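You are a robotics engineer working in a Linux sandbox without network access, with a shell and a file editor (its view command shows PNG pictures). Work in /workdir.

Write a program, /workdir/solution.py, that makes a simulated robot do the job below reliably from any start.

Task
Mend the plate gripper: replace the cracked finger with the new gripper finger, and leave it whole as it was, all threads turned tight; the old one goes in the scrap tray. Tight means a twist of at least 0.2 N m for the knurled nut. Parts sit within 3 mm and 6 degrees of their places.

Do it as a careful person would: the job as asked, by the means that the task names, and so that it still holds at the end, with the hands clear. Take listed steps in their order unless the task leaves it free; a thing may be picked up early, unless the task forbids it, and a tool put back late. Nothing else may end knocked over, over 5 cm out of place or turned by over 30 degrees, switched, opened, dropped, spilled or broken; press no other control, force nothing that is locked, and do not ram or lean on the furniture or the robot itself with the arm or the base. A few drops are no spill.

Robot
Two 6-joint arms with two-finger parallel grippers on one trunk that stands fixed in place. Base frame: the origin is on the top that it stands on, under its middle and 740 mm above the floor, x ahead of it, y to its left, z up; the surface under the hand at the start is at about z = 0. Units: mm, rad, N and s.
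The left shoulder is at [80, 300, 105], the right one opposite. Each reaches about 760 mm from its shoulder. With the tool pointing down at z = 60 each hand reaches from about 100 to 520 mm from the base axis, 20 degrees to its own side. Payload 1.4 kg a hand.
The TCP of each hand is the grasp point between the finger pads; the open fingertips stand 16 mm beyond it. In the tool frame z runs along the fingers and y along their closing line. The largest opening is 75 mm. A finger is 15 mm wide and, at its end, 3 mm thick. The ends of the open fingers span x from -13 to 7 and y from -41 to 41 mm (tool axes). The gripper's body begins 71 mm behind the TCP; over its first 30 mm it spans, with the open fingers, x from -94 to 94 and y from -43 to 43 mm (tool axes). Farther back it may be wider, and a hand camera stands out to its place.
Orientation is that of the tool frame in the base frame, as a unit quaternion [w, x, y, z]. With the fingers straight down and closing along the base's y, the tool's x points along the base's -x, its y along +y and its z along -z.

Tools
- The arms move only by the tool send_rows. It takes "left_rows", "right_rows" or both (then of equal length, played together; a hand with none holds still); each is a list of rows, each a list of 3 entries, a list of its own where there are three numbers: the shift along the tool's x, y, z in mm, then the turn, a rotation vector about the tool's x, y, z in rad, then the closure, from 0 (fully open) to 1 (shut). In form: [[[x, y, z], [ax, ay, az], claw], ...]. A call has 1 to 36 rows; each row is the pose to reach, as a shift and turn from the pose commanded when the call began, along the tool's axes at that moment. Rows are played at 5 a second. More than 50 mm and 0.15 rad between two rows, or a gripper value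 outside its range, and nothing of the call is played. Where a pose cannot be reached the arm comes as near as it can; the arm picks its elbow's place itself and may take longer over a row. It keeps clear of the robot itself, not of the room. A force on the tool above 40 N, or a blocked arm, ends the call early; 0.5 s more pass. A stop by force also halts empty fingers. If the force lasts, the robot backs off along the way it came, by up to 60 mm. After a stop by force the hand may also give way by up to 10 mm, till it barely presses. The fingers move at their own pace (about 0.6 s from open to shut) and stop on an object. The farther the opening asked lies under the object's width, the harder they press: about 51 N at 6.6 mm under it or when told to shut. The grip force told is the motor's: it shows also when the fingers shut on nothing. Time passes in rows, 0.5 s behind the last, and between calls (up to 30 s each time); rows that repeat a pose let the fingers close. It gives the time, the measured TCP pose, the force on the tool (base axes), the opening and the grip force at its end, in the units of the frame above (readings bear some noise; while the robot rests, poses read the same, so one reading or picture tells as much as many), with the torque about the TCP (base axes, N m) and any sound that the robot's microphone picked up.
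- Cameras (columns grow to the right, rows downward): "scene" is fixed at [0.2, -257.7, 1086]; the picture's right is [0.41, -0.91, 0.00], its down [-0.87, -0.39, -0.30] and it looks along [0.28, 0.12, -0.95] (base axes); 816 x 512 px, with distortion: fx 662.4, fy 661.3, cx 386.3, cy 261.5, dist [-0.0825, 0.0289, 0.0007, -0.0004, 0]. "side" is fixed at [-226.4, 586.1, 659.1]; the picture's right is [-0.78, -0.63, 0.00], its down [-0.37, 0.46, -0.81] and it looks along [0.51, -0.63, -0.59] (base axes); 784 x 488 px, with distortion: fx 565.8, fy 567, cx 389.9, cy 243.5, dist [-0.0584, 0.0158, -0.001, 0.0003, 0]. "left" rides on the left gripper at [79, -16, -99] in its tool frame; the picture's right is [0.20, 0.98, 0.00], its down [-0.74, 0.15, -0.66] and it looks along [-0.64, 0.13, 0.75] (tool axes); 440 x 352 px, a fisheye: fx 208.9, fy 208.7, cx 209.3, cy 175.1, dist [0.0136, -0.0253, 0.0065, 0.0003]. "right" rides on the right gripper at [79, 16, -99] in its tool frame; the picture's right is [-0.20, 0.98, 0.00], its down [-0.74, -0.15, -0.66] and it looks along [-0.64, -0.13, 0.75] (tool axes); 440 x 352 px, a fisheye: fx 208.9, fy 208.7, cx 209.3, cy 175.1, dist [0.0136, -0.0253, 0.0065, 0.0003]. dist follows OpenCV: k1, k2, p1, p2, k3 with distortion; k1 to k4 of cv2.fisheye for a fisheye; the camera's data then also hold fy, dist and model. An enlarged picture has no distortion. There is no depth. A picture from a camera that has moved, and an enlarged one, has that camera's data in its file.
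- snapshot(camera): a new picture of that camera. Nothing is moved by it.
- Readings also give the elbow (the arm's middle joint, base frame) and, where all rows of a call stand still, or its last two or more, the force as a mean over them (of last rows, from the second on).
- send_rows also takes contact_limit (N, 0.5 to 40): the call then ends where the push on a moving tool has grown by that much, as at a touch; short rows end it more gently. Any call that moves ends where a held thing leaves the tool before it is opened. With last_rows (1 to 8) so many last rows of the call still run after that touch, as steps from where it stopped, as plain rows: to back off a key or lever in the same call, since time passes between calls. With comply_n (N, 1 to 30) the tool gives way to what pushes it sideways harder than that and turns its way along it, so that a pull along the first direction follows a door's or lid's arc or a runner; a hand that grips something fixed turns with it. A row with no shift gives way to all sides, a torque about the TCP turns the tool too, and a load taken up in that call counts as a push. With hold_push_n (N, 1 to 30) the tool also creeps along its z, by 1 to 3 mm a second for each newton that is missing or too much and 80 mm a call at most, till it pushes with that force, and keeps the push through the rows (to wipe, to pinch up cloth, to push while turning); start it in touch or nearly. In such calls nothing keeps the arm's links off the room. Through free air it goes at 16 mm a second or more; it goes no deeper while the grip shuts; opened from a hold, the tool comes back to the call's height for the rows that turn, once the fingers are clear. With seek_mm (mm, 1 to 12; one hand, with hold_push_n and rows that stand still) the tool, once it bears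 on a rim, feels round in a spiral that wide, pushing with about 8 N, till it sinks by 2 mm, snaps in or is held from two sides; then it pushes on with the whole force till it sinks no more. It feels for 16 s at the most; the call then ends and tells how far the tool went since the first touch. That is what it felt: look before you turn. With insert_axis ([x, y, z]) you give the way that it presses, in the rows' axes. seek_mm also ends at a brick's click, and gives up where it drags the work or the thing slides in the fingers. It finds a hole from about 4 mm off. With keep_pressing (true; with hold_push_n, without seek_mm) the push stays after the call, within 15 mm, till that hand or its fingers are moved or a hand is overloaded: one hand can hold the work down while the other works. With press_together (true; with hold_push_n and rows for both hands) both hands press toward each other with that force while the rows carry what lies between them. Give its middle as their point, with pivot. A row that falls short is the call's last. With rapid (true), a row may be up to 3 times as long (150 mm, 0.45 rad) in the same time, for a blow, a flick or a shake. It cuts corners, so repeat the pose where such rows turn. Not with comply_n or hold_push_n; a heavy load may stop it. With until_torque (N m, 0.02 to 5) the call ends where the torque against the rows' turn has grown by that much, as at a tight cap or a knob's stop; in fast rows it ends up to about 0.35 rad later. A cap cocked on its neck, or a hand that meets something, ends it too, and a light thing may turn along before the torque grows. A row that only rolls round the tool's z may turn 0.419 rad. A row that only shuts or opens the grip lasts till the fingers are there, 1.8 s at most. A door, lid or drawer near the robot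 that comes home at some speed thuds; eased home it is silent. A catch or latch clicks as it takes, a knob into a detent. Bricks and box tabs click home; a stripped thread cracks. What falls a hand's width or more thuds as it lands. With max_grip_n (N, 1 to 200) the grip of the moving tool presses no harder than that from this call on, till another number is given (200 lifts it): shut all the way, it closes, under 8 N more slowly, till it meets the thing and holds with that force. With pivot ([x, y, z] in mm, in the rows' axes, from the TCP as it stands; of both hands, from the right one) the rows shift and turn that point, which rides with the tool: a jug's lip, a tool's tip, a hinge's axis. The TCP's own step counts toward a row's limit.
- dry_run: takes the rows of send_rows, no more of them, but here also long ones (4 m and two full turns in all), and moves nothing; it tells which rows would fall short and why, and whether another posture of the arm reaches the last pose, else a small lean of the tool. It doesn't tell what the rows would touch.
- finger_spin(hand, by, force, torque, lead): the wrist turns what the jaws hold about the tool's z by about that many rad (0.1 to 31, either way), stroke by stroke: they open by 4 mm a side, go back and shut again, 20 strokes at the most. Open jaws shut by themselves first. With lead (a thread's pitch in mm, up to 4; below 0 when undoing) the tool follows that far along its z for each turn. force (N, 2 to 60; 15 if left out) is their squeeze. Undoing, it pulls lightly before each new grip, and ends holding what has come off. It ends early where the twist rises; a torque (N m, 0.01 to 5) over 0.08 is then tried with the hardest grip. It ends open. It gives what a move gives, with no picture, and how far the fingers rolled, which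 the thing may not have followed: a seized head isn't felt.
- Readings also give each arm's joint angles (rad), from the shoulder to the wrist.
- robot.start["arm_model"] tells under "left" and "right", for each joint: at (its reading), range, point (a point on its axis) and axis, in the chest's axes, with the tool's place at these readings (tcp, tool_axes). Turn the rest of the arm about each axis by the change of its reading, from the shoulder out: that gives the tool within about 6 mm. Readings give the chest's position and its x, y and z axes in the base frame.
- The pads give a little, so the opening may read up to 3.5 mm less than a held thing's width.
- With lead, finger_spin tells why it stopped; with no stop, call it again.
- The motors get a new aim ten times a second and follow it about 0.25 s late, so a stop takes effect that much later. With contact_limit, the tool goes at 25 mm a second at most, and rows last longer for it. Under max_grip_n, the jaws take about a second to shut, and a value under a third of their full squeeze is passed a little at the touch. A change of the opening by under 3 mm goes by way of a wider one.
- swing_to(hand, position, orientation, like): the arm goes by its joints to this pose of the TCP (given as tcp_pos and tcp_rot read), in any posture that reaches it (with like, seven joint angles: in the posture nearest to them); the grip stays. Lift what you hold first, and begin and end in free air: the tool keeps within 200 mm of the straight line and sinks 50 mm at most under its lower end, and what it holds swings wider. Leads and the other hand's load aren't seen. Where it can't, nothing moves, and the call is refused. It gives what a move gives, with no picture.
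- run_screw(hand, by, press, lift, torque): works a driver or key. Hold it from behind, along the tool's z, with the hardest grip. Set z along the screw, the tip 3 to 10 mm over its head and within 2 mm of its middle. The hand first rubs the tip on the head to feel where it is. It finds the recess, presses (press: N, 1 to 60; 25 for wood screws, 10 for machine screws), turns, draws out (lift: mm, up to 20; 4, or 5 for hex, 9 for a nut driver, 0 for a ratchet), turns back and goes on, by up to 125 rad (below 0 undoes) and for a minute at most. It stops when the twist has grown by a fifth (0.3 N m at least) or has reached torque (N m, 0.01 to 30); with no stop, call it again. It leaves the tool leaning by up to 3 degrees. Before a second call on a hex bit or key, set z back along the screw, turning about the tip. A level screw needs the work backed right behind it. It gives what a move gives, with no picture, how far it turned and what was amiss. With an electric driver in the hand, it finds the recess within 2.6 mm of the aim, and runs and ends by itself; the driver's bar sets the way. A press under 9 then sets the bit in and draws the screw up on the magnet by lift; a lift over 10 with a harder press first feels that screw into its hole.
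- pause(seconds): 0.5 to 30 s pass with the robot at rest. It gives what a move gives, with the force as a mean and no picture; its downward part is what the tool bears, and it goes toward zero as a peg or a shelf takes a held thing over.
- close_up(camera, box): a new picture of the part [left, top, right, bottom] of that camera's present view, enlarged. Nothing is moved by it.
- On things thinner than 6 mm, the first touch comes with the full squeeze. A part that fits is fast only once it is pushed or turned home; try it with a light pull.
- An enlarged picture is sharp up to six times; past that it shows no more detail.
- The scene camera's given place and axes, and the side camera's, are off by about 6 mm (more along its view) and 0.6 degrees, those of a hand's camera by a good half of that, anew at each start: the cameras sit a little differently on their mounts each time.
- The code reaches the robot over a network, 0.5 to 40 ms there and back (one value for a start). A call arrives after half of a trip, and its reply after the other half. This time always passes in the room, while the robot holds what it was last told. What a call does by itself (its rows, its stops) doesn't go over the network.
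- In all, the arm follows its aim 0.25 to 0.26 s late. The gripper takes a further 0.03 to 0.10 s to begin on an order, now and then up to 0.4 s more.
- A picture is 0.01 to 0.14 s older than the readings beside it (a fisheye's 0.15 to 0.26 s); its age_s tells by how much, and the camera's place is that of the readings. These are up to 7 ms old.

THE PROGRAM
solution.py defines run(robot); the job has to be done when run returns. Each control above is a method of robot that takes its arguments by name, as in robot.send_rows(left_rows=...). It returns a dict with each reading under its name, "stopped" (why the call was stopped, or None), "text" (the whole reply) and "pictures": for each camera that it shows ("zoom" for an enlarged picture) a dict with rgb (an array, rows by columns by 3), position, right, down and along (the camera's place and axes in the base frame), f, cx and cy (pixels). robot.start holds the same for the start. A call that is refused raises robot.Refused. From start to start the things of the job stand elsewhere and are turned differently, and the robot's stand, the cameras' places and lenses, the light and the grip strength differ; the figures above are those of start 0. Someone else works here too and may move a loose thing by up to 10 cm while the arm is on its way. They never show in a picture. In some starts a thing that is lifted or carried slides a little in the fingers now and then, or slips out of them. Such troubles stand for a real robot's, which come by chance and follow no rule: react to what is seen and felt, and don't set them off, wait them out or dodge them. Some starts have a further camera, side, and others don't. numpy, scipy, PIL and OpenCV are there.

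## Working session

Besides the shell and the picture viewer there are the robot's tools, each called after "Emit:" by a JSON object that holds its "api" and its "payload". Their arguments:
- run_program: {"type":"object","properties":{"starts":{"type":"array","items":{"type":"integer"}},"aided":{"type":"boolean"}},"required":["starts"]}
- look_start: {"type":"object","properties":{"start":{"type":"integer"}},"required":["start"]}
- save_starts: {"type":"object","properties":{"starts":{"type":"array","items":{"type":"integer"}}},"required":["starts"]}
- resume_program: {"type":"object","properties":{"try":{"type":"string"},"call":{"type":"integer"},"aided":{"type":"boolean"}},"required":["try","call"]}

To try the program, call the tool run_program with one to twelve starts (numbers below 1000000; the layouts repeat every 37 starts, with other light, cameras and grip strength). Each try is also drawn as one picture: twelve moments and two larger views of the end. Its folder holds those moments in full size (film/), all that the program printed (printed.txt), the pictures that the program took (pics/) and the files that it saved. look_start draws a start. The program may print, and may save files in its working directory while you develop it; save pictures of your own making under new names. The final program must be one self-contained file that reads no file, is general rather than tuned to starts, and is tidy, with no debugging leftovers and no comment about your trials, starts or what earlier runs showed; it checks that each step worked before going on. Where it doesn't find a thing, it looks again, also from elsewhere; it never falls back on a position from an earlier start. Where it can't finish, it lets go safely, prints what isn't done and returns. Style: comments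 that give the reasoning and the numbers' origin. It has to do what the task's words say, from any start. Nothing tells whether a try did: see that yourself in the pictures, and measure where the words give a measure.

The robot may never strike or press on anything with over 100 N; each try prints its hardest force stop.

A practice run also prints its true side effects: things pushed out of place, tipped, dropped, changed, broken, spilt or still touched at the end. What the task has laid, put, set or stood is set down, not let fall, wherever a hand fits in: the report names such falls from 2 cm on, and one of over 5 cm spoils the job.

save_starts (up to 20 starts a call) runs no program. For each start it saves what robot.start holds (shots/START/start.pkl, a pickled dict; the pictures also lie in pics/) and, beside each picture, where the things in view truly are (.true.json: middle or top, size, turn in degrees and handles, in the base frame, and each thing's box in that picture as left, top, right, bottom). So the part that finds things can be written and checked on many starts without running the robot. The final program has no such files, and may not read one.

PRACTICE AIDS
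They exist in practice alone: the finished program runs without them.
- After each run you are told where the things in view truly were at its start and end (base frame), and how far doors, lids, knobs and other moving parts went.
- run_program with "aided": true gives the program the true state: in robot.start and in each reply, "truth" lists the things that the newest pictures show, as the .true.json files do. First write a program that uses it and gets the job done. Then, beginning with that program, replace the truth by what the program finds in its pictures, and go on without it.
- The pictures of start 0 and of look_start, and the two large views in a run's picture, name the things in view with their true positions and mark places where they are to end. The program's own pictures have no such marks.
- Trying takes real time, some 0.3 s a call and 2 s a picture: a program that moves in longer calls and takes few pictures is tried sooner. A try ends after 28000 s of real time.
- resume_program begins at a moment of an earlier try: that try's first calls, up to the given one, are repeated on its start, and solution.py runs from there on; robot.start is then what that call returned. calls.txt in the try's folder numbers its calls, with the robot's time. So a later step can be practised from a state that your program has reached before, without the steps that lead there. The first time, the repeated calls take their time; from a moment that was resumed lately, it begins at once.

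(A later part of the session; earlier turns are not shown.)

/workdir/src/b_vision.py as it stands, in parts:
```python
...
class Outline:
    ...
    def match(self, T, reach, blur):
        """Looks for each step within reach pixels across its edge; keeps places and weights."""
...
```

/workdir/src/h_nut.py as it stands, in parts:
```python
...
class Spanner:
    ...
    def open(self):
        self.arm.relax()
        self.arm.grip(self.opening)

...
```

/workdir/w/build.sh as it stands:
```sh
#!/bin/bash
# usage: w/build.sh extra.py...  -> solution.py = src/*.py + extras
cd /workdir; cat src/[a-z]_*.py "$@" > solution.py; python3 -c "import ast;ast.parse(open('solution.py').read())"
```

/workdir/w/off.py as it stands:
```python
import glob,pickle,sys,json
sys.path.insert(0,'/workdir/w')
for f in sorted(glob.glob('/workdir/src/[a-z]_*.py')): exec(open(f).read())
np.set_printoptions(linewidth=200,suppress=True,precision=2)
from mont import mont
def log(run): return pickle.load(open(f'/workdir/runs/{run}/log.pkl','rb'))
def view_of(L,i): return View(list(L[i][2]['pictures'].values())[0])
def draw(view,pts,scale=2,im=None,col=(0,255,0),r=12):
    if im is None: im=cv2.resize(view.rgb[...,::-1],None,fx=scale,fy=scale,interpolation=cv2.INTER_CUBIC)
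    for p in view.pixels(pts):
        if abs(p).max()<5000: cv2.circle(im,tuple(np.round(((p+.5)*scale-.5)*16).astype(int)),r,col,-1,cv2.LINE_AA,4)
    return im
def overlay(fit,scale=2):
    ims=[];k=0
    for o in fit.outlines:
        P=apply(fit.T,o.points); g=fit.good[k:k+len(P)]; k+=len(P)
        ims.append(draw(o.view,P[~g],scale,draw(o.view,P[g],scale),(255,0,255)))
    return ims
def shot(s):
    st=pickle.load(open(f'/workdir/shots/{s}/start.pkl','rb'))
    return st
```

Emit:
{"api": "run_program", "payload": {"starts": [2,1024,1030,5,9,22], "aided": true}}

```text
start 2: the program ran to its end; ended at 212 s after 102 calls; force stops 0; side effects: none; picture: runs/055_start2/film.png
truly, at the start (base frame, mm): gripper finger middle [257.0, 108.0, 42.0], turned 90.0 degrees; finger clamp middle [307.0, 108.0, 52.0], turned -90.0 degrees; gripper finger middle [241.0, -104.0, 23.0], turned -102.0 degrees; finger clamp middle [307.0, -8.0, 52.0], turned -90.0 degrees; knurled nut middle [318.0, 108.0, 65.0], turned -90.0 degrees; knurled nut middle [318.0, -8.0, 65.0], turned -90.0 degrees; cracked finger middle [257.0, -8.0, 42.0], turned -90.0 degrees; scrap top [298.0, 275.0, 4.0], turned -107.0 degrees; scrap tray middle [298.0, 275.0, 15.0], turned -107.0 degrees; leaflet middle [595.0, -216.0, 133.0], turned -96.0 degrees; spares rest middle [242.0, -104.0, 9.0], turned -102.0 degrees
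truly, at the end (base frame, mm): gripper finger middle [257.0, 108.0, 42.0], turned 90.0 degrees; finger clamp middle [307.0, 108.0, 52.0], turned -90.0 degrees; gripper finger middle [241.0, -104.0, 23.0], turned -102.0 degrees; finger clamp middle [307.0, -8.0, 52.0], turned -90.0 degrees; knurled nut middle [318.0, 108.0, 65.0], turned -114.0 degrees; knurled nut middle [318.0, -8.0, 65.0], turned -90.0 degrees; cracked finger middle [257.0, -8.0, 42.0], turned -90.0 degrees; scrap top [298.0, 275.0, 4.0], turned -107.0 degrees; scrap tray middle [298.0, 275.0, 15.0], turned -107.0 degrees
Not done: other tight True turned -0.42

start 1024: the program ran to its end; ended at 257 s after 107 calls; force stops 0; side effects: none; picture: runs/055_start1024/film.png
truly, at the start (base frame, mm): gripper finger middle [257.0, 8.0, 42.0], turned 90.0 degrees; finger clamp middle [307.0, 8.0, 52.0], turned -90.0 degrees; gripper finger middle [253.0, -221.0, 23.0], turned -118.0 degrees; finger clamp middle [307.0, -108.0, 52.0], turned -90.0 degrees; knurled nut middle [318.0, 8.0, 65.0], turned -90.0 degrees; knurled nut middle [318.0, -108.0, 65.0], turned -90.0 degrees; cracked finger middle [257.0, -108.0, 42.0], turned -90.0 degrees; scrap top [205.0, 109.0, 4.0], turned -89.0 degrees; leaflet middle [576.0, -373.0, 133.0], turned -103.0 degrees; spares rest middle [255.0, -222.0, 9.0], turned -118.0 degrees; scrap tray middle [205.0, 109.0, 15.0], turned -89.0 degrees
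truly, at the end (base frame, mm): gripper finger middle [257.0, 8.0, 42.0], turned 90.0 degrees; finger clamp middle [307.0, 8.0, 52.0], turned -90.0 degrees; gripper finger middle [253.0, -221.0, 23.0], turned -118.0 degrees; finger clamp middle [307.0, -108.0, 52.0], turned -90.0 degrees; knurled nut middle [318.0, 8.0, 65.0], turned -113.0 degrees; knurled nut middle [318.0, -108.0, 65.0], turned -90.0 degrees; cracked finger middle [257.0, -108.0, 42.0], turned -90.0 degrees; scrap top [205.0, 109.0, 4.0], turned -89.0 degrees; spares rest middle [255.0, -222.0, 9.0], turned -118.0 degrees; scrap tray middle [205.0, 109.0, 15.0], turned -89.0 degrees
Not done: other tight True turned -0.43

start 1030: the program ran to its end; ended at 199 s after 102 calls; force stops 0; side effects: none; picture: runs/055_start1030/film.png
truly, at the start (base frame, mm): gripper finger middle [257.0, 108.0, 42.0], turned 90.0 degrees; finger clamp middle [307.0, 108.0, 52.0], turned -90.0 degrees; gripper finger middle [235.0, -153.0, 23.0], turned -57.0 degrees; finger clamp middle [307.0, -8.0, 52.0], turned -90.0 degrees; knurled nut middle [318.0, 108.0, 65.0], turned -90.0 degrees; knurled nut middle [318.0, -8.0, 65.0], turned -90.0 degrees; cracked finger middle [257.0, -8.0, 42.0], turned -90.0 degrees; scrap top [302.0, 242.0, 4.0], turned -52.0 degrees; scrap tray middle [302.0, 242.0, 15.0], turned -52.0 degrees; leaflet middle [582.0, -287.0, 133.0], turned -86.0 degrees; spares rest middle [236.0, -152.0, 9.0], turned -57.0 degrees
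truly, at the end (base frame, mm): gripper finger middle [257.0, 108.0, 42.0], turned 90.0 degrees; finger clamp middle [307.0, 108.0, 52.0], turned -90.0 degrees; gripper finger middle [235.0, -153.0, 23.0], turned -57.0 degrees; finger clamp middle [307.0, -8.0, 52.0], turned -90.0 degrees; knurled nut middle [318.0, 108.0, 65.0], turned -114.0 degrees; knurled nut middle [318.0, -8.0, 65.0], turned -90.0 degrees; cracked finger middle [257.0, -8.0, 42.0], turned -90.0 degrees; scrap top [302.0, 242.0, 4.0], turned -52.0 degrees; scrap tray middle [302.0, 242.0, 15.0], turned -52.0 degrees; spares rest middle [236.0, -152.0, 9.0], turned -57.0 degrees
Not done: other tight True turned -0.41

start 5: the program ran to its end; ended at 213 s after 102 calls; force stops 0; side effects: none; picture: runs/055_start5/film.png
truly, at the start (base frame, mm): gripper finger middle [257.0, 58.0, 42.0], turned 90.0 degrees; finger clamp middle [307.0, 58.0, 52.0], turned -90.0 degrees; gripper finger middle [299.0, -172.0, 23.0], turned -117.0 degrees; finger clamp middle [307.0, -58.0, 52.0], turned -90.0 degrees; knurled nut middle [318.0, 58.0, 65.0], turned -90.0 degrees; knurled nut middle [318.0, -58.0, 65.0], turned -90.0 degrees; cracked finger middle [257.0, -58.0, 42.0], turned -90.0 degrees; scrap top [395.0, 192.0, 4.0], turned -81.0 degrees; scrap tray middle [395.0, 192.0, 15.0], turned -81.0 degrees; spares rest middle [301.0, -173.0, 9.0], turned -117.0 degrees; leaflet middle [610.0, -230.0, 133.0], turned -84.0 degrees
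truly, at the end (base frame, mm): gripper finger middle [256.0, 58.0, 42.0], turned 90.0 degrees; finger clamp middle [307.0, 58.0, 52.0], turned -90.0 degrees; gripper finger middle [299.0, -172.0, 23.0], turned -117.0 degrees; finger clamp middle [307.0, -58.0, 52.0], turned -90.0 degrees; knurled nut middle [318.0, 58.0, 65.0], turned -114.0 degrees; knurled nut middle [318.0, -58.0, 65.0], turned -90.0 degrees; cracked finger middle [257.0, -58.0, 42.0], turned -90.0 degrees; scrap top [395.0, 192.0, 4.0], turned -81.0 degrees; spares rest middle [301.0, -173.0, 9.0], turned -117.0 degrees
Not done: other tight True turned -0.43

start 9: the program ran to its end; ended at 254 s after 107 calls; force stops 0; side effects: none; picture: runs/055_start9/film.png
truly, at the start (base frame, mm): gripper finger middle [257.0, 8.0, 42.0], turned 90.0 degrees; finger clamp middle [307.0, 8.0, 52.0], turned -90.0 degrees; gripper finger middle [192.0, -204.0, 23.0], turned -110.0 degrees; finger clamp middle [307.0, -108.0, 52.0], turned -90.0 degrees; knurled nut middle [318.0, 8.0, 65.0], turned -90.0 degrees; knurled nut middle [318.0, -108.0, 65.0], turned -90.0 degrees; cracked finger middle [257.0, -108.0, 42.0], turned -90.0 degrees; scrap top [237.0, 150.0, 4.0], turned -83.0 degrees; leaflet middle [575.0, -224.0, 133.0], turned -95.0 degrees; scrap tray middle [237.0, 150.0, 15.0], turned -83.0 degrees; spares rest middle [194.0, -205.0, 9.0], turned -110.0 degrees
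truly, at the end (base frame, mm): gripper finger middle [257.0, 8.0, 42.0], turned 90.0 degrees; finger clamp middle [307.0, 8.0, 52.0], turned -90.0 degrees; gripper finger middle [192.0, -204.0, 23.0], turned -110.0 degrees; finger clamp middle [307.0, -108.0, 52.0], turned -90.0 degrees; knurled nut middle [318.0, 8.0, 65.0], turned -115.0 degrees; knurled nut middle [318.0, -108.0, 65.0], turned -90.0 degrees; cracked finger middle [257.0, -108.0, 42.0], turned -90.0 degrees; scrap top [237.0, 150.0, 4.0], turned -83.0 degrees; spares rest middle [194.0, -205.0, 9.0], turned -110.0 degrees; scrap tray middle [237.0, 150.0, 15.0], turned -83.0 degrees
Not done: other tight True turned -0.44

start 22: the program ran to its end; ended at 273 s after 111 calls; force stops 0; side effects: none; picture: runs/055_start22/film.png
truly, at the start (base frame, mm): gripper finger middle [207.0, 8.0, 42.0], turned 90.0 degrees; finger clamp middle [257.0, 8.0, 52.0], turned -90.0 degrees; gripper finger middle [275.0, -216.0, 23.0], turned -90.0 degrees; finger clamp middle [257.0, -108.0, 52.0], turned -90.0 degrees; knurled nut middle [268.0, 8.0, 65.0], turned -90.0 degrees; knurled nut middle [268.0, -108.0, 65.0], turned -90.0 degrees; cracked finger middle [207.0, -108.0, 42.0], turned -90.0 degrees; scrap top [242.0, 148.0, 4.0], turned -76.0 degrees; leaflet middle [528.0, -241.0, 133.0], turned -102.0 degrees; spares rest middle [276.0, -216.0, 9.0], turned -90.0 degrees; scrap tray middle [242.0, 148.0, 15.0], turned -76.0 degrees
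truly, at the end (base frame, mm): gripper finger middle [207.0, 8.0, 42.0], turned 90.0 degrees; finger clamp middle [257.0, 8.0, 52.0], turned -90.0 degrees; gripper finger middle [275.0, -216.0, 23.0], turned -90.0 degrees; finger clamp middle [257.0, -108.0, 52.0], turned -90.0 degrees; knurled nut middle [268.0, 8.0, 65.0], turned -114.0 degrees; knurled nut middle [268.0, -108.0, 65.0], turned -90.0 degrees; cracked finger middle [207.0, -108.0, 42.0], turned -90.0 degrees; scrap top [242.0, 148.0, 4.0], turned -76.0 degrees; spares rest middle [276.0, -216.0, 9.0], turned -90.0 degrees; scrap tray middle [242.0, 148.0, 15.0], turned -76.0 degrees
Not done: other tight True turned -0.42
```

```bash
cd /workdir && cat > w/t66.py <<'EOF'
import re,glob,collections,numpy as np,sys
S=collections.defaultdict(list)
for f in sorted(glob.glob('runs/0[3-5]*/trace.txt')):
    if int(f[5:8])<int(sys.argv[1]): continue
    top=sub=''; rows=[]
    for l in open(f):
        m=re.match(r'> (\w+)',l)
        if m:
            if m[1] in('pick','lay','insert'): sub=m[1]
            else: top,sub=m[1],''
        m=re.match(r'\s+fit(\d+) \[(\d+)\] (measure) (.*?) (\d\.\d\d)/(\d+)',l)
        if m:
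            if rows and rows[-1][0]==m[2]: rows[-1][2]=max(rows[-1][2],float(m[5]))
            else: rows.append([m[2],(m[4],top if not sub else sub),float(m[5]),f[5:-10],m[1]])
    for r in rows: S[r[1]].append((r[2],r[3],r[4]))
for k in sorted(S):
    v=np.array([x[0] for x in S[k]])
    if len(v)>8: print(k,len(v),np.percentile(v,[1,5,25,50]).round(2),[(a,b,c) for a,b,c in sorted(S[k])[:4]])
EOF
python3 w/t66.py 40
```

```text
('clamp', 'insert') 1985 [0.66 0.74 0.81 0.86] [(0.56, '046_start151', '228'), (0.56, '046_start188', '080'), (0.58, '046_start151', '115'), (0.58, '046_start188', '077')]
('clamp', 'lay') 650 [0.76 0.8  0.87 0.92] [(0.6, '045_start151', '057'), (0.62, '046_start262', '163'), (0.64, '046_start151', '236'), (0.65, '046_start151', '117')]
('clamp', 'pick') 1302 [0.74 0.79 0.85 0.9 ] [(0.05, '044_start134', '061'), (0.06, '044_start144', '057'), (0.06, '044_start151', '067'), (0.27, '040_start65', '065')]
('cracked finger', 'lay') 62 [0.67 0.7  0.74 0.82] [(0.64, '049_start1004', '034'), (0.69, '040_start48', '044'), (0.69, '044_start143', '044'), (0.7, '040_start65', '044')]
('cracked finger', 'pick') 70 [0.74 0.76 0.82 0.85] [(0.73, '040_start58', '033'), (0.75, '040_start65', '034'), (0.75, '044_start133', '026'), (0.76, '044_start151', '031')]
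('knurled nut', 'do_up_nut') 60 [0.51 0.65 0.71 0.74] [(0.48, '044_start136', '091'), (0.53, '044_start140', '102'), (0.56, '044_start136', '086'), (0.65, '044_start151', '222')]
('knurled nut', 'insert') 140 [0.56 0.58 0.71 0.75] [(0.48, '044_start136', '078'), (0.56, '044_start136', '080'), (0.57, '044_start140', '089'), (0.57, '044_start140', '093')]
('knurled nut', 'lay') 120 [0.52 0.56 0.6  0.64] [(0.49, '044_start133', '017'), (0.52, '046_start299', '020'), (0.52, '054_start1030', '021'), (0.55, '040_start40', '021')]
('knurled nut', 'pick') 75 [0.34 0.57 0.61 0.63] [(0.02, '044_start139', '076'), (0.45, '040_start64', '077'), (0.56, '054_start1024', '079'), (0.57, '040_start64', '075')]
('knurled nut', 'undo_nut') 125 [0.52 0.58 0.67 0.72] [(0.49, '044_start136', '011'), (0.51, '045_start146', '011'), (0.57, '044_start143', '011'), (0.57, '054_start1030', '011')]
('new finger', 'insert') 178 [0.77 0.78 0.85 0.9 ] [(0.74, '054_start1024', '047'), (0.75, '054_start1024', '050'), (0.77, '040_start40', '064'), (0.77, '044_start141', '062')]
('new finger', 'pick') 87 [0.61 0.71 0.77 0.82] [(0.33, '054_start22', '042'), (0.65, '040_start65', '047'), (0.67, '040_start65', '050'), (0.7, '054_start22', '057')]
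('other knurled nut', 'check_other_nut') 48 [0.49 0.53 0.59 0.66] [(0.47, '055_start1024', '026'), (0.51, '055_start1024', '018'), (0.52, '054_start1024', '101'), (0.54, '055_start9', '026')]
('other knurled nut', 'survey') 11 [0.62 0.63 0.65 0.67] [(0.62, '051_start1001', '010'), (0.64, '051_start1010', '010'), (0.64, '051_start139', '010'), (0.66, '051_start142', '010')]
('scrap tray', 'pick') 31 [0.54 0.56 0.62 0.67] [(0.53, '044_start137', '036'), (0.56, '040_start55', '038'), (0.57, '040_start65', '039'), (0.57, '044_start151', '034')]
```

```bash
cd /workdir && sed -n 30,200p src/a_geom.py; cat src/b_vision.py
```

```text
class Lost(Exception):
    """The things given are not where they were thought to be; with none, the whole bench needs a look."""


# ---------------------------------------------------------------- geometry
# A pose is a 4 x 4 matrix; lengths are in mm and angles in rad.

def turn(vector):
    return Rotation.from_rotvec(vector).as_matrix()


def pose(position=(0, 0, 0), rotation=np.eye(3)):
    T = np.eye(4)
    T[:3, :3], T[:3, 3] = rotation, position
    return T


def flat(x, y, z, yaw=0.0):
    """The pose of a thing that lies level."""
    return pose((x, y, z), turn([0, 0, yaw]))


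def nudge(step):
    """The pose of a shift and a rotation vector, given as six numbers."""
    return pose(step[:3], turn(step[3:]))


def twist(T):
    """The inverse of nudge."""
    return np.r_[T[:3, 3], Rotation.from_matrix(T[:3, :3]).as_rotvec()]


def gap(A, B):
    """Shift and turn from pose A to pose B, in base axes."""
    return twist(pose(B[:3, 3] - A[:3, 3], B[:3, :3] @ A[:3, :3].T))


def moved(T, step):
    """The inverse of gap."""
    return pose(T[:3, 3] + step[:3], turn(step[3:]) @ T[:3, :3])


def adjoint(T):
    """Turns a small motion in a pose's own axes into one in the outer axes, about their origin."""
    A = np.kron(np.eye(2), T[:3, :3])
    A[:3, 3:] = np.cross(T[:3, 3], T[:3, :3].T).T
    return A


def raised(T, height):
    return pose((0, 0, height)) @ T


def apply(T, points):
    return np.asarray(points, float) @ T[:3, :3].T + T[:3, 3]


def unit(v):
    return v / (norm(v, axis=-1, keepdims=True) + 1e-12)


def wrapped(angle):
    return (angle + np.pi) % (2 * np.pi) - np.pi


def heading(T):
    return np.arctan2(T[1, 0], T[0, 0])


def roll_of(T):
    """How far a pose is rolled from level about its own x axis."""
    return np.arctan2(T[2, 1], T[2, 2])


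def backed(tool, distance):
    return tool @ pose((0, 0, -distance))


def tilt(T):
    """The angle between a pose's z axis and the vertical."""
    return np.arccos(min(1.0, abs(T[2, 2])))


def downward(position, yaw=0.0, pitch=0.0):
    """A tool that points down, with its camera looking towards yaw. With pitch the
    fingertips lean that way too, about the line along which the jaws close."""
    return pose(position, turn([0, 0, yaw]) @ turn([0, np.pi - pitch, 0]))


# ---------------------------------------------------------------- edge fitting

class View:
    """A picture, scaled down to a focal length of f at most, with its lens and the pose that
    the robot gives for its camera."""

    def __init__(self, picture, f=np.inf):
        self.f = min(f, picture["f"])
        scale = self.f / picture["f"]
        self.rgb = cv2.resize(picture["rgb"], None, fx=scale, fy=scale, interpolation=cv2.INTER_AREA)
        cx, cy = (np.array([picture["cx"], picture["cy"]]) + 0.5) * scale - 0.5
        self.K = np.array([[self.f, 0, cx], [0, picture.get("fy", picture["f"]) * scale, cy], [0, 0, 1]])
        self.model = picture.get("model")
        self.dist = np.array(picture.get("dist", np.zeros(5)), float)
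        axes = np.array([picture["right"], picture["down"], picture["along"]]).T
        self.pose = pose(picture["position"], Rotation.from_matrix(axes).as_matrix())
        self.slopes = {}

    def pixels(self, P):
        """Where points given in camera axes appear."""
        if self.model == "fisheye":
            r = np.hypot(P[..., 0], P[..., 1]) + 1e-9
            angle = np.arctan2(r, P[..., 2])
            bent = angle * np.polyval(np.r_[self.dist[::-1], 1], angle ** 2)
            x, y = P[..., 0] * bent / r, P[..., 1] * bent / r
        else:
            depth = np.maximum(P[..., 2], 1e-3)
            x, y = P[..., 0] / depth, P[..., 1] / depth
            k1, k2, p1, p2, k3 = self.dist
            r2 = x * x + y * y
            gain = np.polyval([k3, k2, k1, 1], r2)
            x, y = (x * gain + 2 * p1 * x * y + p2 * (r2 + 2 * x * x),
                    y * gain + 2 * p2 * x * y + p1 * (r2 + 2 * y * y))
        return np.stack([x, y], -1) * np.diag(self.K)[:2] + self.K[:2, 2]

    def rays(self, uv):
        undo = cv2.fisheye.undistortPoints if self.model == "fisheye" else cv2.undistortPoints
        xy = undo(np.asarray(uv, float).reshape(-1, 1, 2), self.K, self.dist).reshape(-1, 2)
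        return unit(np.c_[xy, np.ones(len(xy))])

    def shows(self, uv, margin=3):
        h, w = self.rgb.shape[:2]
        off = np.abs(uv - [(w - 1) / 2, (h - 1) / 2])
        ok = (off < [w / 2 - margin, h / 2 - margin]).all(-1)
        if self.model == "fisheye":  # its picture is a disc as wide as the frame
            ok &= norm(off, axis=-1) < w / 2 - 4 - margin
        return ok

    def slope(self, blur):
        """Colour gradients relative to the local brightness, so that shade matters little.
        A step of s in log colour gives a peak of about s."""
        if blur not in self.slopes:
            rgb = self.rgb.astype(np.float32)
            level = cv2.GaussianBlur(rgb, (0, 0), 2.5 * blur) + DARK_LEVEL
            soft = cv2.GaussianBlur(rgb, (0, 0), blur)
            self.slopes[blur] = [cv2.Sobel(soft, cv2.CV_32F, *way) * (2.5 * blur / 8) / level
                                 for way in ((1, 0), (0, 1))]
        return self.slopes[blur]


class Shape:
    """A rigid thing made of convex solids (corner points, colours), with points along its edges.
    A glossy one mirrors what is around it, so its edges may show as steps of any colour."""

    def __init__(self, solids, spacing=3.0, glossy=False):
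        self.glossy = glossy
        self.planes, self.balls, points, ways = [], [], [], []
        self.colours = np.array([colours for _, colours in solids], float)
        self.corners = np.vstack([corners for corners, _ in solids])
        for corners, _ in solids:
            hull = ConvexHull(corners)
            faces = hull.equations
            self.planes.append(faces[np.unique(faces.round(4) + 0.0, axis=0, return_index=True)[1]])
            self.balls.append(((corners.max(0) + corners.min(0)) / 2, norm(np.ptp(corners, axis=0)) / 2))
            for face, neighbours in enumerate(hull.neighbors):
                for k, other in enumerate(neighbours):
                    a, b = corners[np.delete(hull.simplices[face], k)]
                    if other > face and faces[face, :3] @ faces[other, :3] < 0.9999 and norm(b - a) > 0.3:
                        n = max(1, round(norm(b - a) / spacing))
                        points += [a + (b - a) * (i + 0.5) / n for i in range(n)]
                        ways += [unit(b - a)] * n
        self.points, self.ways = np.array(points), np.array(ways)
        self.middle = (self.corners.max(0) + self.corners.min(0)) / 2
        # Points well inside each solid that is more than a spot.
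        self.cores = [(corners + corners.mean(0)) / 2 for corners, _ in solids if np.ptp(corners, axis=0).min() > 1]

    def room(self, points, far):
        """How near the nearest of some points comes, up to far; a little too near at corners."""
        for planes, (centre, radius) in zip(self.planes, self.balls):
            near = points[((points - centre) ** 2).sum(1) < max(radius + far, 0) ** 2]
            if len(near):
                far = min(far, (near @ planes[:, :3].T + planes[:, 3]).max(1).min())
        return far


def cast(things, rays, up):
    """Depth and colour that rays from the camera meet among (shape, pose in camera) pairs."""
    depth = np.full(len(rays), np.inf)
    colour = np.tile(np.array(TABLE, float), (len(rays), 1))
    for shape, T in things:
        origin, ways, top = inv(T)[:3, 3], rays @ T[:3, :3], up @ T[:3, :3]
        for planes, (centre, radius), colours in zip(shape.planes, shape.balls, shape.colours):
            along = ways @ (centre - origin)
            near = np.flatnonzero(((centre - origin) @ (centre - origin) - along ** 2 < radius ** 2)
                                  & (along - radius < depth))
            if not len(near):
                continue
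            facing = ways[near] @ planes[:, :3].T
            facing[np.abs(facing) < 1e-9] = 1e-9
            reach = -(planes[:, :3] @ origin + planes[:, 3]) / facing
            entries = np.where(facing < 0, reach, -np.inf)
            entry, leave = entries.max(1), np.where(facing > 0, reach, np.inf).min(1)
            hit = (0 < entry) & (entry < np.minimum(leave, depth[near]))
            depth[near[hit]] = entry[hit]
            sideways = planes[entries[hit].argmax(1), :3] @ top < 0.6
            colour[near[hit]] = colours[sideways.astype(int)]
    return depth, colour


class Outline:
    """The edge points of a shape that a view should show, with the colour step across each."""

    def __init__(self, view, shape, T, others, up):
        self.view, self.glossy = view, shape.glossy
        P = apply(T, shape.points)
        seen = np.flatnonzero(view.shows(view.pixels(P)) & (P[:, 2] > 10))
        P, ways = P[seen], shape.ways[seen] @ T[:3, :3].T
        distance, rays = norm(P, axis=1), unit(P)
        across = np.cross(rays, ways)
        end_on = norm(across, axis=1) < 0.25
        across = unit(across)

        def sides(which, angle):
            offset = angle * across[which]
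            depth, colour = cast([(shape, T)] + others,
                                 unit(np.vstack([rays[which] - offset, rays[which] + offset])), up)
            return depth.reshape(2, -1), np.log(colour + DARK_LEVEL).reshape(2, -1, 3)

        depth, colour = sides(slice(None), 0.05 / distance[:, None])
        step = colour[1] - colour[0]
        keep = np.flatnonzero((np.abs(depth.min(0) - distance) < 1) & (norm(step, axis=1) > 0.25) & ~end_on)
        # A face under 1.5 px wide blurs into the next one and would shift the edge.
        keep = keep[np.abs(sides(keep, 1.5 / view.f)[1] - colour[:, keep]).sum((0, 2)) < 0.4]
        self.points = shape.points[seen[keep]]
        self.step, self.size = unit(step[keep]), norm(step[keep], axis=1)
        uv = view.pixels(P[keep])
        normals = unit(view.pixels(P[keep] + 0.1 * ways[keep]) - uv)[:, ::-1] * [-1, 1]
        side = ((view.pixels(P[keep] + 0.1 * across[keep]) - uv) * normals).sum(1)
        self.normals = normals * np.sign(side)[:, None]

    def strength(self, uv, blur, which=slice(None)):
        """How well the picture shows each point's step at its row of pixels uv."""
        uv, normals = uv.astype(np.float32), self.normals[which]
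        gx, gy = [cv2.remap(g, uv[..., 0], uv[..., 1], cv2.INTER_LINEAR) for g in self.view.slope(blur)]
        nx, ny = normals[:, :1, None], normals[:, 1:, None]
        across, along = gx * nx + gy * ny, gy * nx - gx * ny
        if self.glossy:
            return norm(across, axis=-1) - norm(along, axis=-1)
        step = self.step[which, None]
        return (across * step).sum(-1) - 0.5 * np.abs((along * step).sum(-1))

    def some(self, most):
        return np.linspace(0, len(self.points) - 1, min(len(self.points), most)).astype(int)

    def score(self, uv, blur, which):
        """The mean strength for each column of uv, capped so that no single edge decides."""
        return np.clip(self.strength(uv, blur, which), -0.15, 0.4).mean(0)

    def match(self, T, reach, blur):
        """Looks for each step within reach pixels across its edge; keeps places and weights."""
        uv = self.view.pixels(apply(T, self.points))
        offsets = np.arange(-reach - 1, reach + 1.01, 0.5)
        s = self.strength(uv[:, None] + offsets[None, :, None] * self.normals[:, None], blur)
        mid = s[:, 1:-1]
        peak = (mid >= s[:, :-2]) & (mid > s[:, 2:]) & (mid > 0.06)
        worth = peak * np.minimum(mid / self.size[:, None], 0.6) * np.exp(-0.5 * (offsets[1:-1] / reach) ** 2)
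        best, row = worth.argmax(1) + 1, np.arange(len(s))
        a, b, c = s[row, best - 1], s[row, best], s[row, best + 1]
        offset = offsets[best] + 0.5 * np.clip(0.5 * (a - c) / np.minimum(a - 2 * b + c, -1e-6), -1, 1)
        self.found = uv + offset[:, None] * self.normals
        self.weight = (worth.max(1) > 0) * np.clip(b / 0.25, 0, 1)

    def misfit(self, T):
        return ((self.view.pixels(apply(T, self.points)) - self.found) * self.normals).sum(1)


def tone(rgb, dull=1.0):
    """Log colour, with that share of its brightness taken out."""
    logs = np.log(np.asarray(rgb, np.float32) + DARK_LEVEL)
    return logs - dull * logs.mean(-1, keepdims=True)


def discord(view, shape, T, others, up):
    """How far the picture's hue is from a shape's own, in the worst of its solids. Light and glare make up to 1."""
    worst = 0.0
    for core in shape.cores:
        P = apply(T, core)
        uv, (depth, colour) = view.pixels(P), cast([(shape, T)], unit(P), up)
        seen = view.shows(uv) & (depth < cast(others, unit(P), up)[0])
        if seen.sum() > 3:
            columns, rows = uv[seen].round().astype(int).T
            shown, own = view.rgb[rows, columns].astype(float), colour[seen]
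            own = tone(own * np.minimum(2 * shown.sum(1) / own.sum(1), 1)[:, None])  # deep shade dulls any hue
            off = norm(tone(shown) - own, axis=1)
            worst = max(worst, np.median(off / (0.3 + 0.2 * norm(own, axis=1))))
    return worst


def lattice(reach, step):
    steps = np.arange(-(reach // step), reach // step + 1) * step
    return np.stack(np.meshgrid(steps, steps), -1).reshape(-1, 2)


def slide(outline, T, angle, rolls=(0,), scales=(1,)):
    """For a camera that is turned by up to that angle: the pose whose outline fits best."""
    view = outline.view
    blur = 2.0 if angle * view.f < 45 else 3.0
    which, shifts = outline.some(300), lattice(angle * view.f, blur)
    centre = apply(T, outline.points).mean(0)
    best = -np.inf
    for roll in rolls:
        for scale in scales:
            trial = pose(centre * scale, turn(unit(centre) * roll)) @ pose(-centre) @ T
            score = outline.score(view.pixels(apply(trial, outline.points[which]))[:, None] + shifts, blur, which)
            if score.max() > best:
                best, chosen, shift = score.max(), trial, shifts[score.argmax()]
    a, b = view.rays([view.pixels(centre), view.pixels(centre) + shift])
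    return pose(rotation=turn(np.cross(a, b))) @ chosen


def sweep(outline, T, level, reach, blur=3.0):
    """For a thing that lies up to reach mm aside on a level (two axes): the best score and pose."""
    which = outline.some(120)
    shifts = lattice(reach, blur * norm(T[:3, 3]) / outline.view.f) @ level
    score = outline.score(outline.view.pixels(apply(T, outline.points[which])[:, None] + shifts), blur, which)
    return score.max(), pose(shifts[score.argmax()]) @ T


class Fit:
    """The pose of a shape in a camera, fitted to the edges in one or more of its views.

    T is the first guess and prior the pose that is expected, within spread (three shifts and
    three turns, in the axes of frame). others are the things around it and up is the vertical.
    All are in camera axes. share tells how much of the outline was found, info how firmly the
    edges fix the pose, and worth ranks fits: a wrong pose may show more edges, but it misses more of them.
    A glossy shape's edges say nothing of its colours; hued tells whether they are right.
    """

    def __init__(self, views, shape, T, prior, spread, frame, others, up):
        self.share, self.count, self.info = 0.0, 0, np.zeros((6, 6))
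        scaled = adjoint(inv(frame) @ prior) / np.array(spread)[:, None]
        firmness = scaled.T @ scaled
        for reach in (8, 8, 5, 3, 2):
            self.outlines = [o for o in (Outline(v, shape, T, others, up) for v in views) if len(o.points) > 5]
            if not self.outlines:
                break
            for outline in self.outlines:
                outline.match(T, reach, max(0.8, reach / 4))
            scale = max(0.35, reach / 4)
            found = np.concatenate([o.weight for o in self.outlines])
            for _ in range(4):
                r = self.misfit(T)
                J = np.stack([(self.misfit(T @ nudge(1e-4 * e)) - r) / 1e-4 for e in np.eye(6)], 1)
                # Far matches count little, and neighbours on one edge share about two thirds of their error.
                weight = 0.3 * found / (1 + (r / scale) ** 2) ** 2 / scale ** 2
                self.info = J.T @ (J * weight[:, None])
                pull = J.T @ (weight * r) + firmness @ twist(inv(prior) @ T)
                T = T @ nudge(-np.linalg.solve(self.info + firmness, pull))
            self.good = (found > 0) & (np.abs(self.misfit(T)) < 1)
            self.share, self.count = self.good.mean(), self.good.sum()
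        self.T, self.worth = T, self.count * self.share ** 3
        self.hued = not shape.glossy or discord(views[0], shape, T, others, up) < 1

    def misfit(self, T):
        return np.concatenate([o.misfit(T) for o in self.outlines])


def best_fit(view, shape, guesses, frame, reach, spread, others, up, prior=None, most=4):
    """Tries each guess up to reach mm aside along the x and y of frame, and fits the best few."""
    outlines = [(Outline(view, shape, T, others, up), T) for T in guesses]
    trials = [sweep(outline, T, frame[:3, :2].T, reach) for outline, T in outlines if len(outline.points) > 15]
    starts = [T for _, T in sorted(trials, key=lambda trial: -trial[0])[:most]] + [prior] * (prior is not None)
    fits = [Fit([view], shape, T, T if prior is None else prior, spread, frame, others, up) for T in starts]
    return max(fits, key=lambda fit: (fit.hued, fit.worth), default=None)
```

```bash
cd /workdir && w/build.sh && awk 'length>120{print FILENAME": "FNR}' solution.py; python3 -m pyflakes solution.py 2>&1 | head; md5sum solution.py; rm -rf w/src_bak9; cp -r src w/src_bak9; python3 w/mock.py 1 8 16 30 | cut -c1-150; diff -r w/src_bak8 src | head -90
```

```text
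python3.13: No module named pyflakes
b733ae2947338fa5754fd5c8a6a7cb6b  solution.py
1 ok 14s [-1.4, 1.4] knu:r3.9 knu>r cla>r cra>rp0.3 new>r cla>r knu>r knu:r3.9 oth:r3.8 
8 ok 13s [-1.4, 1.4] knu:r3.9 knu>r cla>r cra>rp0.3 new>r cla>r knu>r knu:r3.9 oth:r3.8 
16 ok 15s [-1.4, 1.4] knu:r3.9 knu>r cla>r cra>l new>r cla>r knu>r knu:r3.9 oth:r3.8 
30 ok 14s [-1.4, 1.4] knu:r3.8 knu>r cla>r cra>l new>r cla>r knu>r knu:r3.8 oth:l2.7 
diff -r w/src_bak8/e_eyes.py src/e_eyes.py
67a68
>         self.turned = 0.0        # of a nut: how far the hands have turned it in all; undoing counts up
353a355,356
>         knurled = thing in (self.nut, self.other_nut)
>         mounted = thing is self.other_nut or not thing.holder and self.on_stud(thing.T)
357,358c360,361
<             spread = [3, 1, 1, 0.03, 0.03, 0.03] if thing is self.nut else [3, 1.5, 1.5, 0.04, 0.04, 0.15]
<         elif self.on_stud(thing.T):
---
>             spread = [3, 1, 1, 0.03, 0.03, 0.03] if knurled else [3, 1.5, 1.5, 0.04, 0.04, 0.15]
>         elif mounted:
363c366
<         turns = [0] if thing is self.nut else range(-4, 5)
---
>         turns = [0] if knurled else range(-4, 5)
367c370
<         if thing in self.parts and not (fit and fit.share > (0.45 if thing is self.nut else 0.8)):
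---
>         if thing in self.parts and not (fit and fit.share > (0.45 if knurled else 0.8)):
370c373,374
<             if free and free.hued and (not fit or free.share > fit.share + 0.12 and free.count > fit.count):
---
>             if free and free.hued and free.share > 0.45 and (
>                     not fit or free.share > fit.share + 0.12 and free.count > fit.count):
372,373c376,379
<         # Half of a finger fits its own mirror image. The nut's knurls and the tray's rim spoil some of their edges.
<         if not (fit and fit.hued and fit.share > (0.45 if thing in (self.nut, self.tray) else 0.57)):
---
>         # Half of a finger fits its own mirror image. The nuts' knurls and the tray's rim spoil some of their edges.
>         # A mounted nut can only be mistaken for the bare stud, which matches a quarter of its outline at most.
>         least = 0.35 if knurled and mounted else 0.45 if knurled or thing is self.tray else 0.57
>         if not (fit and fit.hued and fit.share > least):
diff -r w/src_bak8/g_hands.py src/g_hands.py
8,10c8,20
<     def expect(self, arm, thing):
<         if not self.look(arm, thing):
<             raise Lost(thing)
---
>     def expect(self, arm, thing=None):
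>         """Makes sure of a thing, or else of the unit, by the hand's camera. Glare or a shadow may spoil
>         one view, so it also looks from higher up and from either side, and then comes back."""
>         here = arm.tool()
>         if self.look(arm, thing):
>             return
>         for yaw in (0.7, -0.7):
>             corners = self.route(arm, raised(here, 30) @ flat(0, 0, 0, yaw))
>             if corners:
>                 self.travel(arm, arm.tool(corners[-2]))  # the last pose of the route that is known to be free
>                 if self.look(arm, thing):
>                     return self.travel(arm, here)
>         raise Lost(thing or self.unit)
diff -r w/src_bak8/h_nut.py src/h_nut.py
52,53c52
<             if not (self.handler.look(self.arm) or self.handler.look(self.arm)):
<                 raise Trouble("the %s hand's camera has lost the plate gripper" % self.arm.side)
---
>             self.handler.expect(self.arm)
55c54,55
<         self.arm.go(self.at(yaws[-1]), 40)
---
>         for above in (HOVER - 8, 0):  # first straight above it, so that no jaw comes down on its top
>             self.arm.go(self.at(yaws[-1], above), 40)
75a76
>         self.nut.turned += turned
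diff -r w/src_bak8/i_job.py src/i_job.py
66c66
<         self.tried_other = True
---
>         most = max(0.4 + self.other_nut.turned, 0.06)  # what is left of 0.4 rad, if the jaws have slipped off before
70c70
<         if spanner.tighten(TIGHT + 0.15, 0.4) > TIGHT or any(twist > TIGHT for twist in again):
---
>         if spanner.tighten(TIGHT + 0.15, most) > TIGHT or any(twist > TIGHT for twist in again):
71a72
>         self.tried_other = True
```

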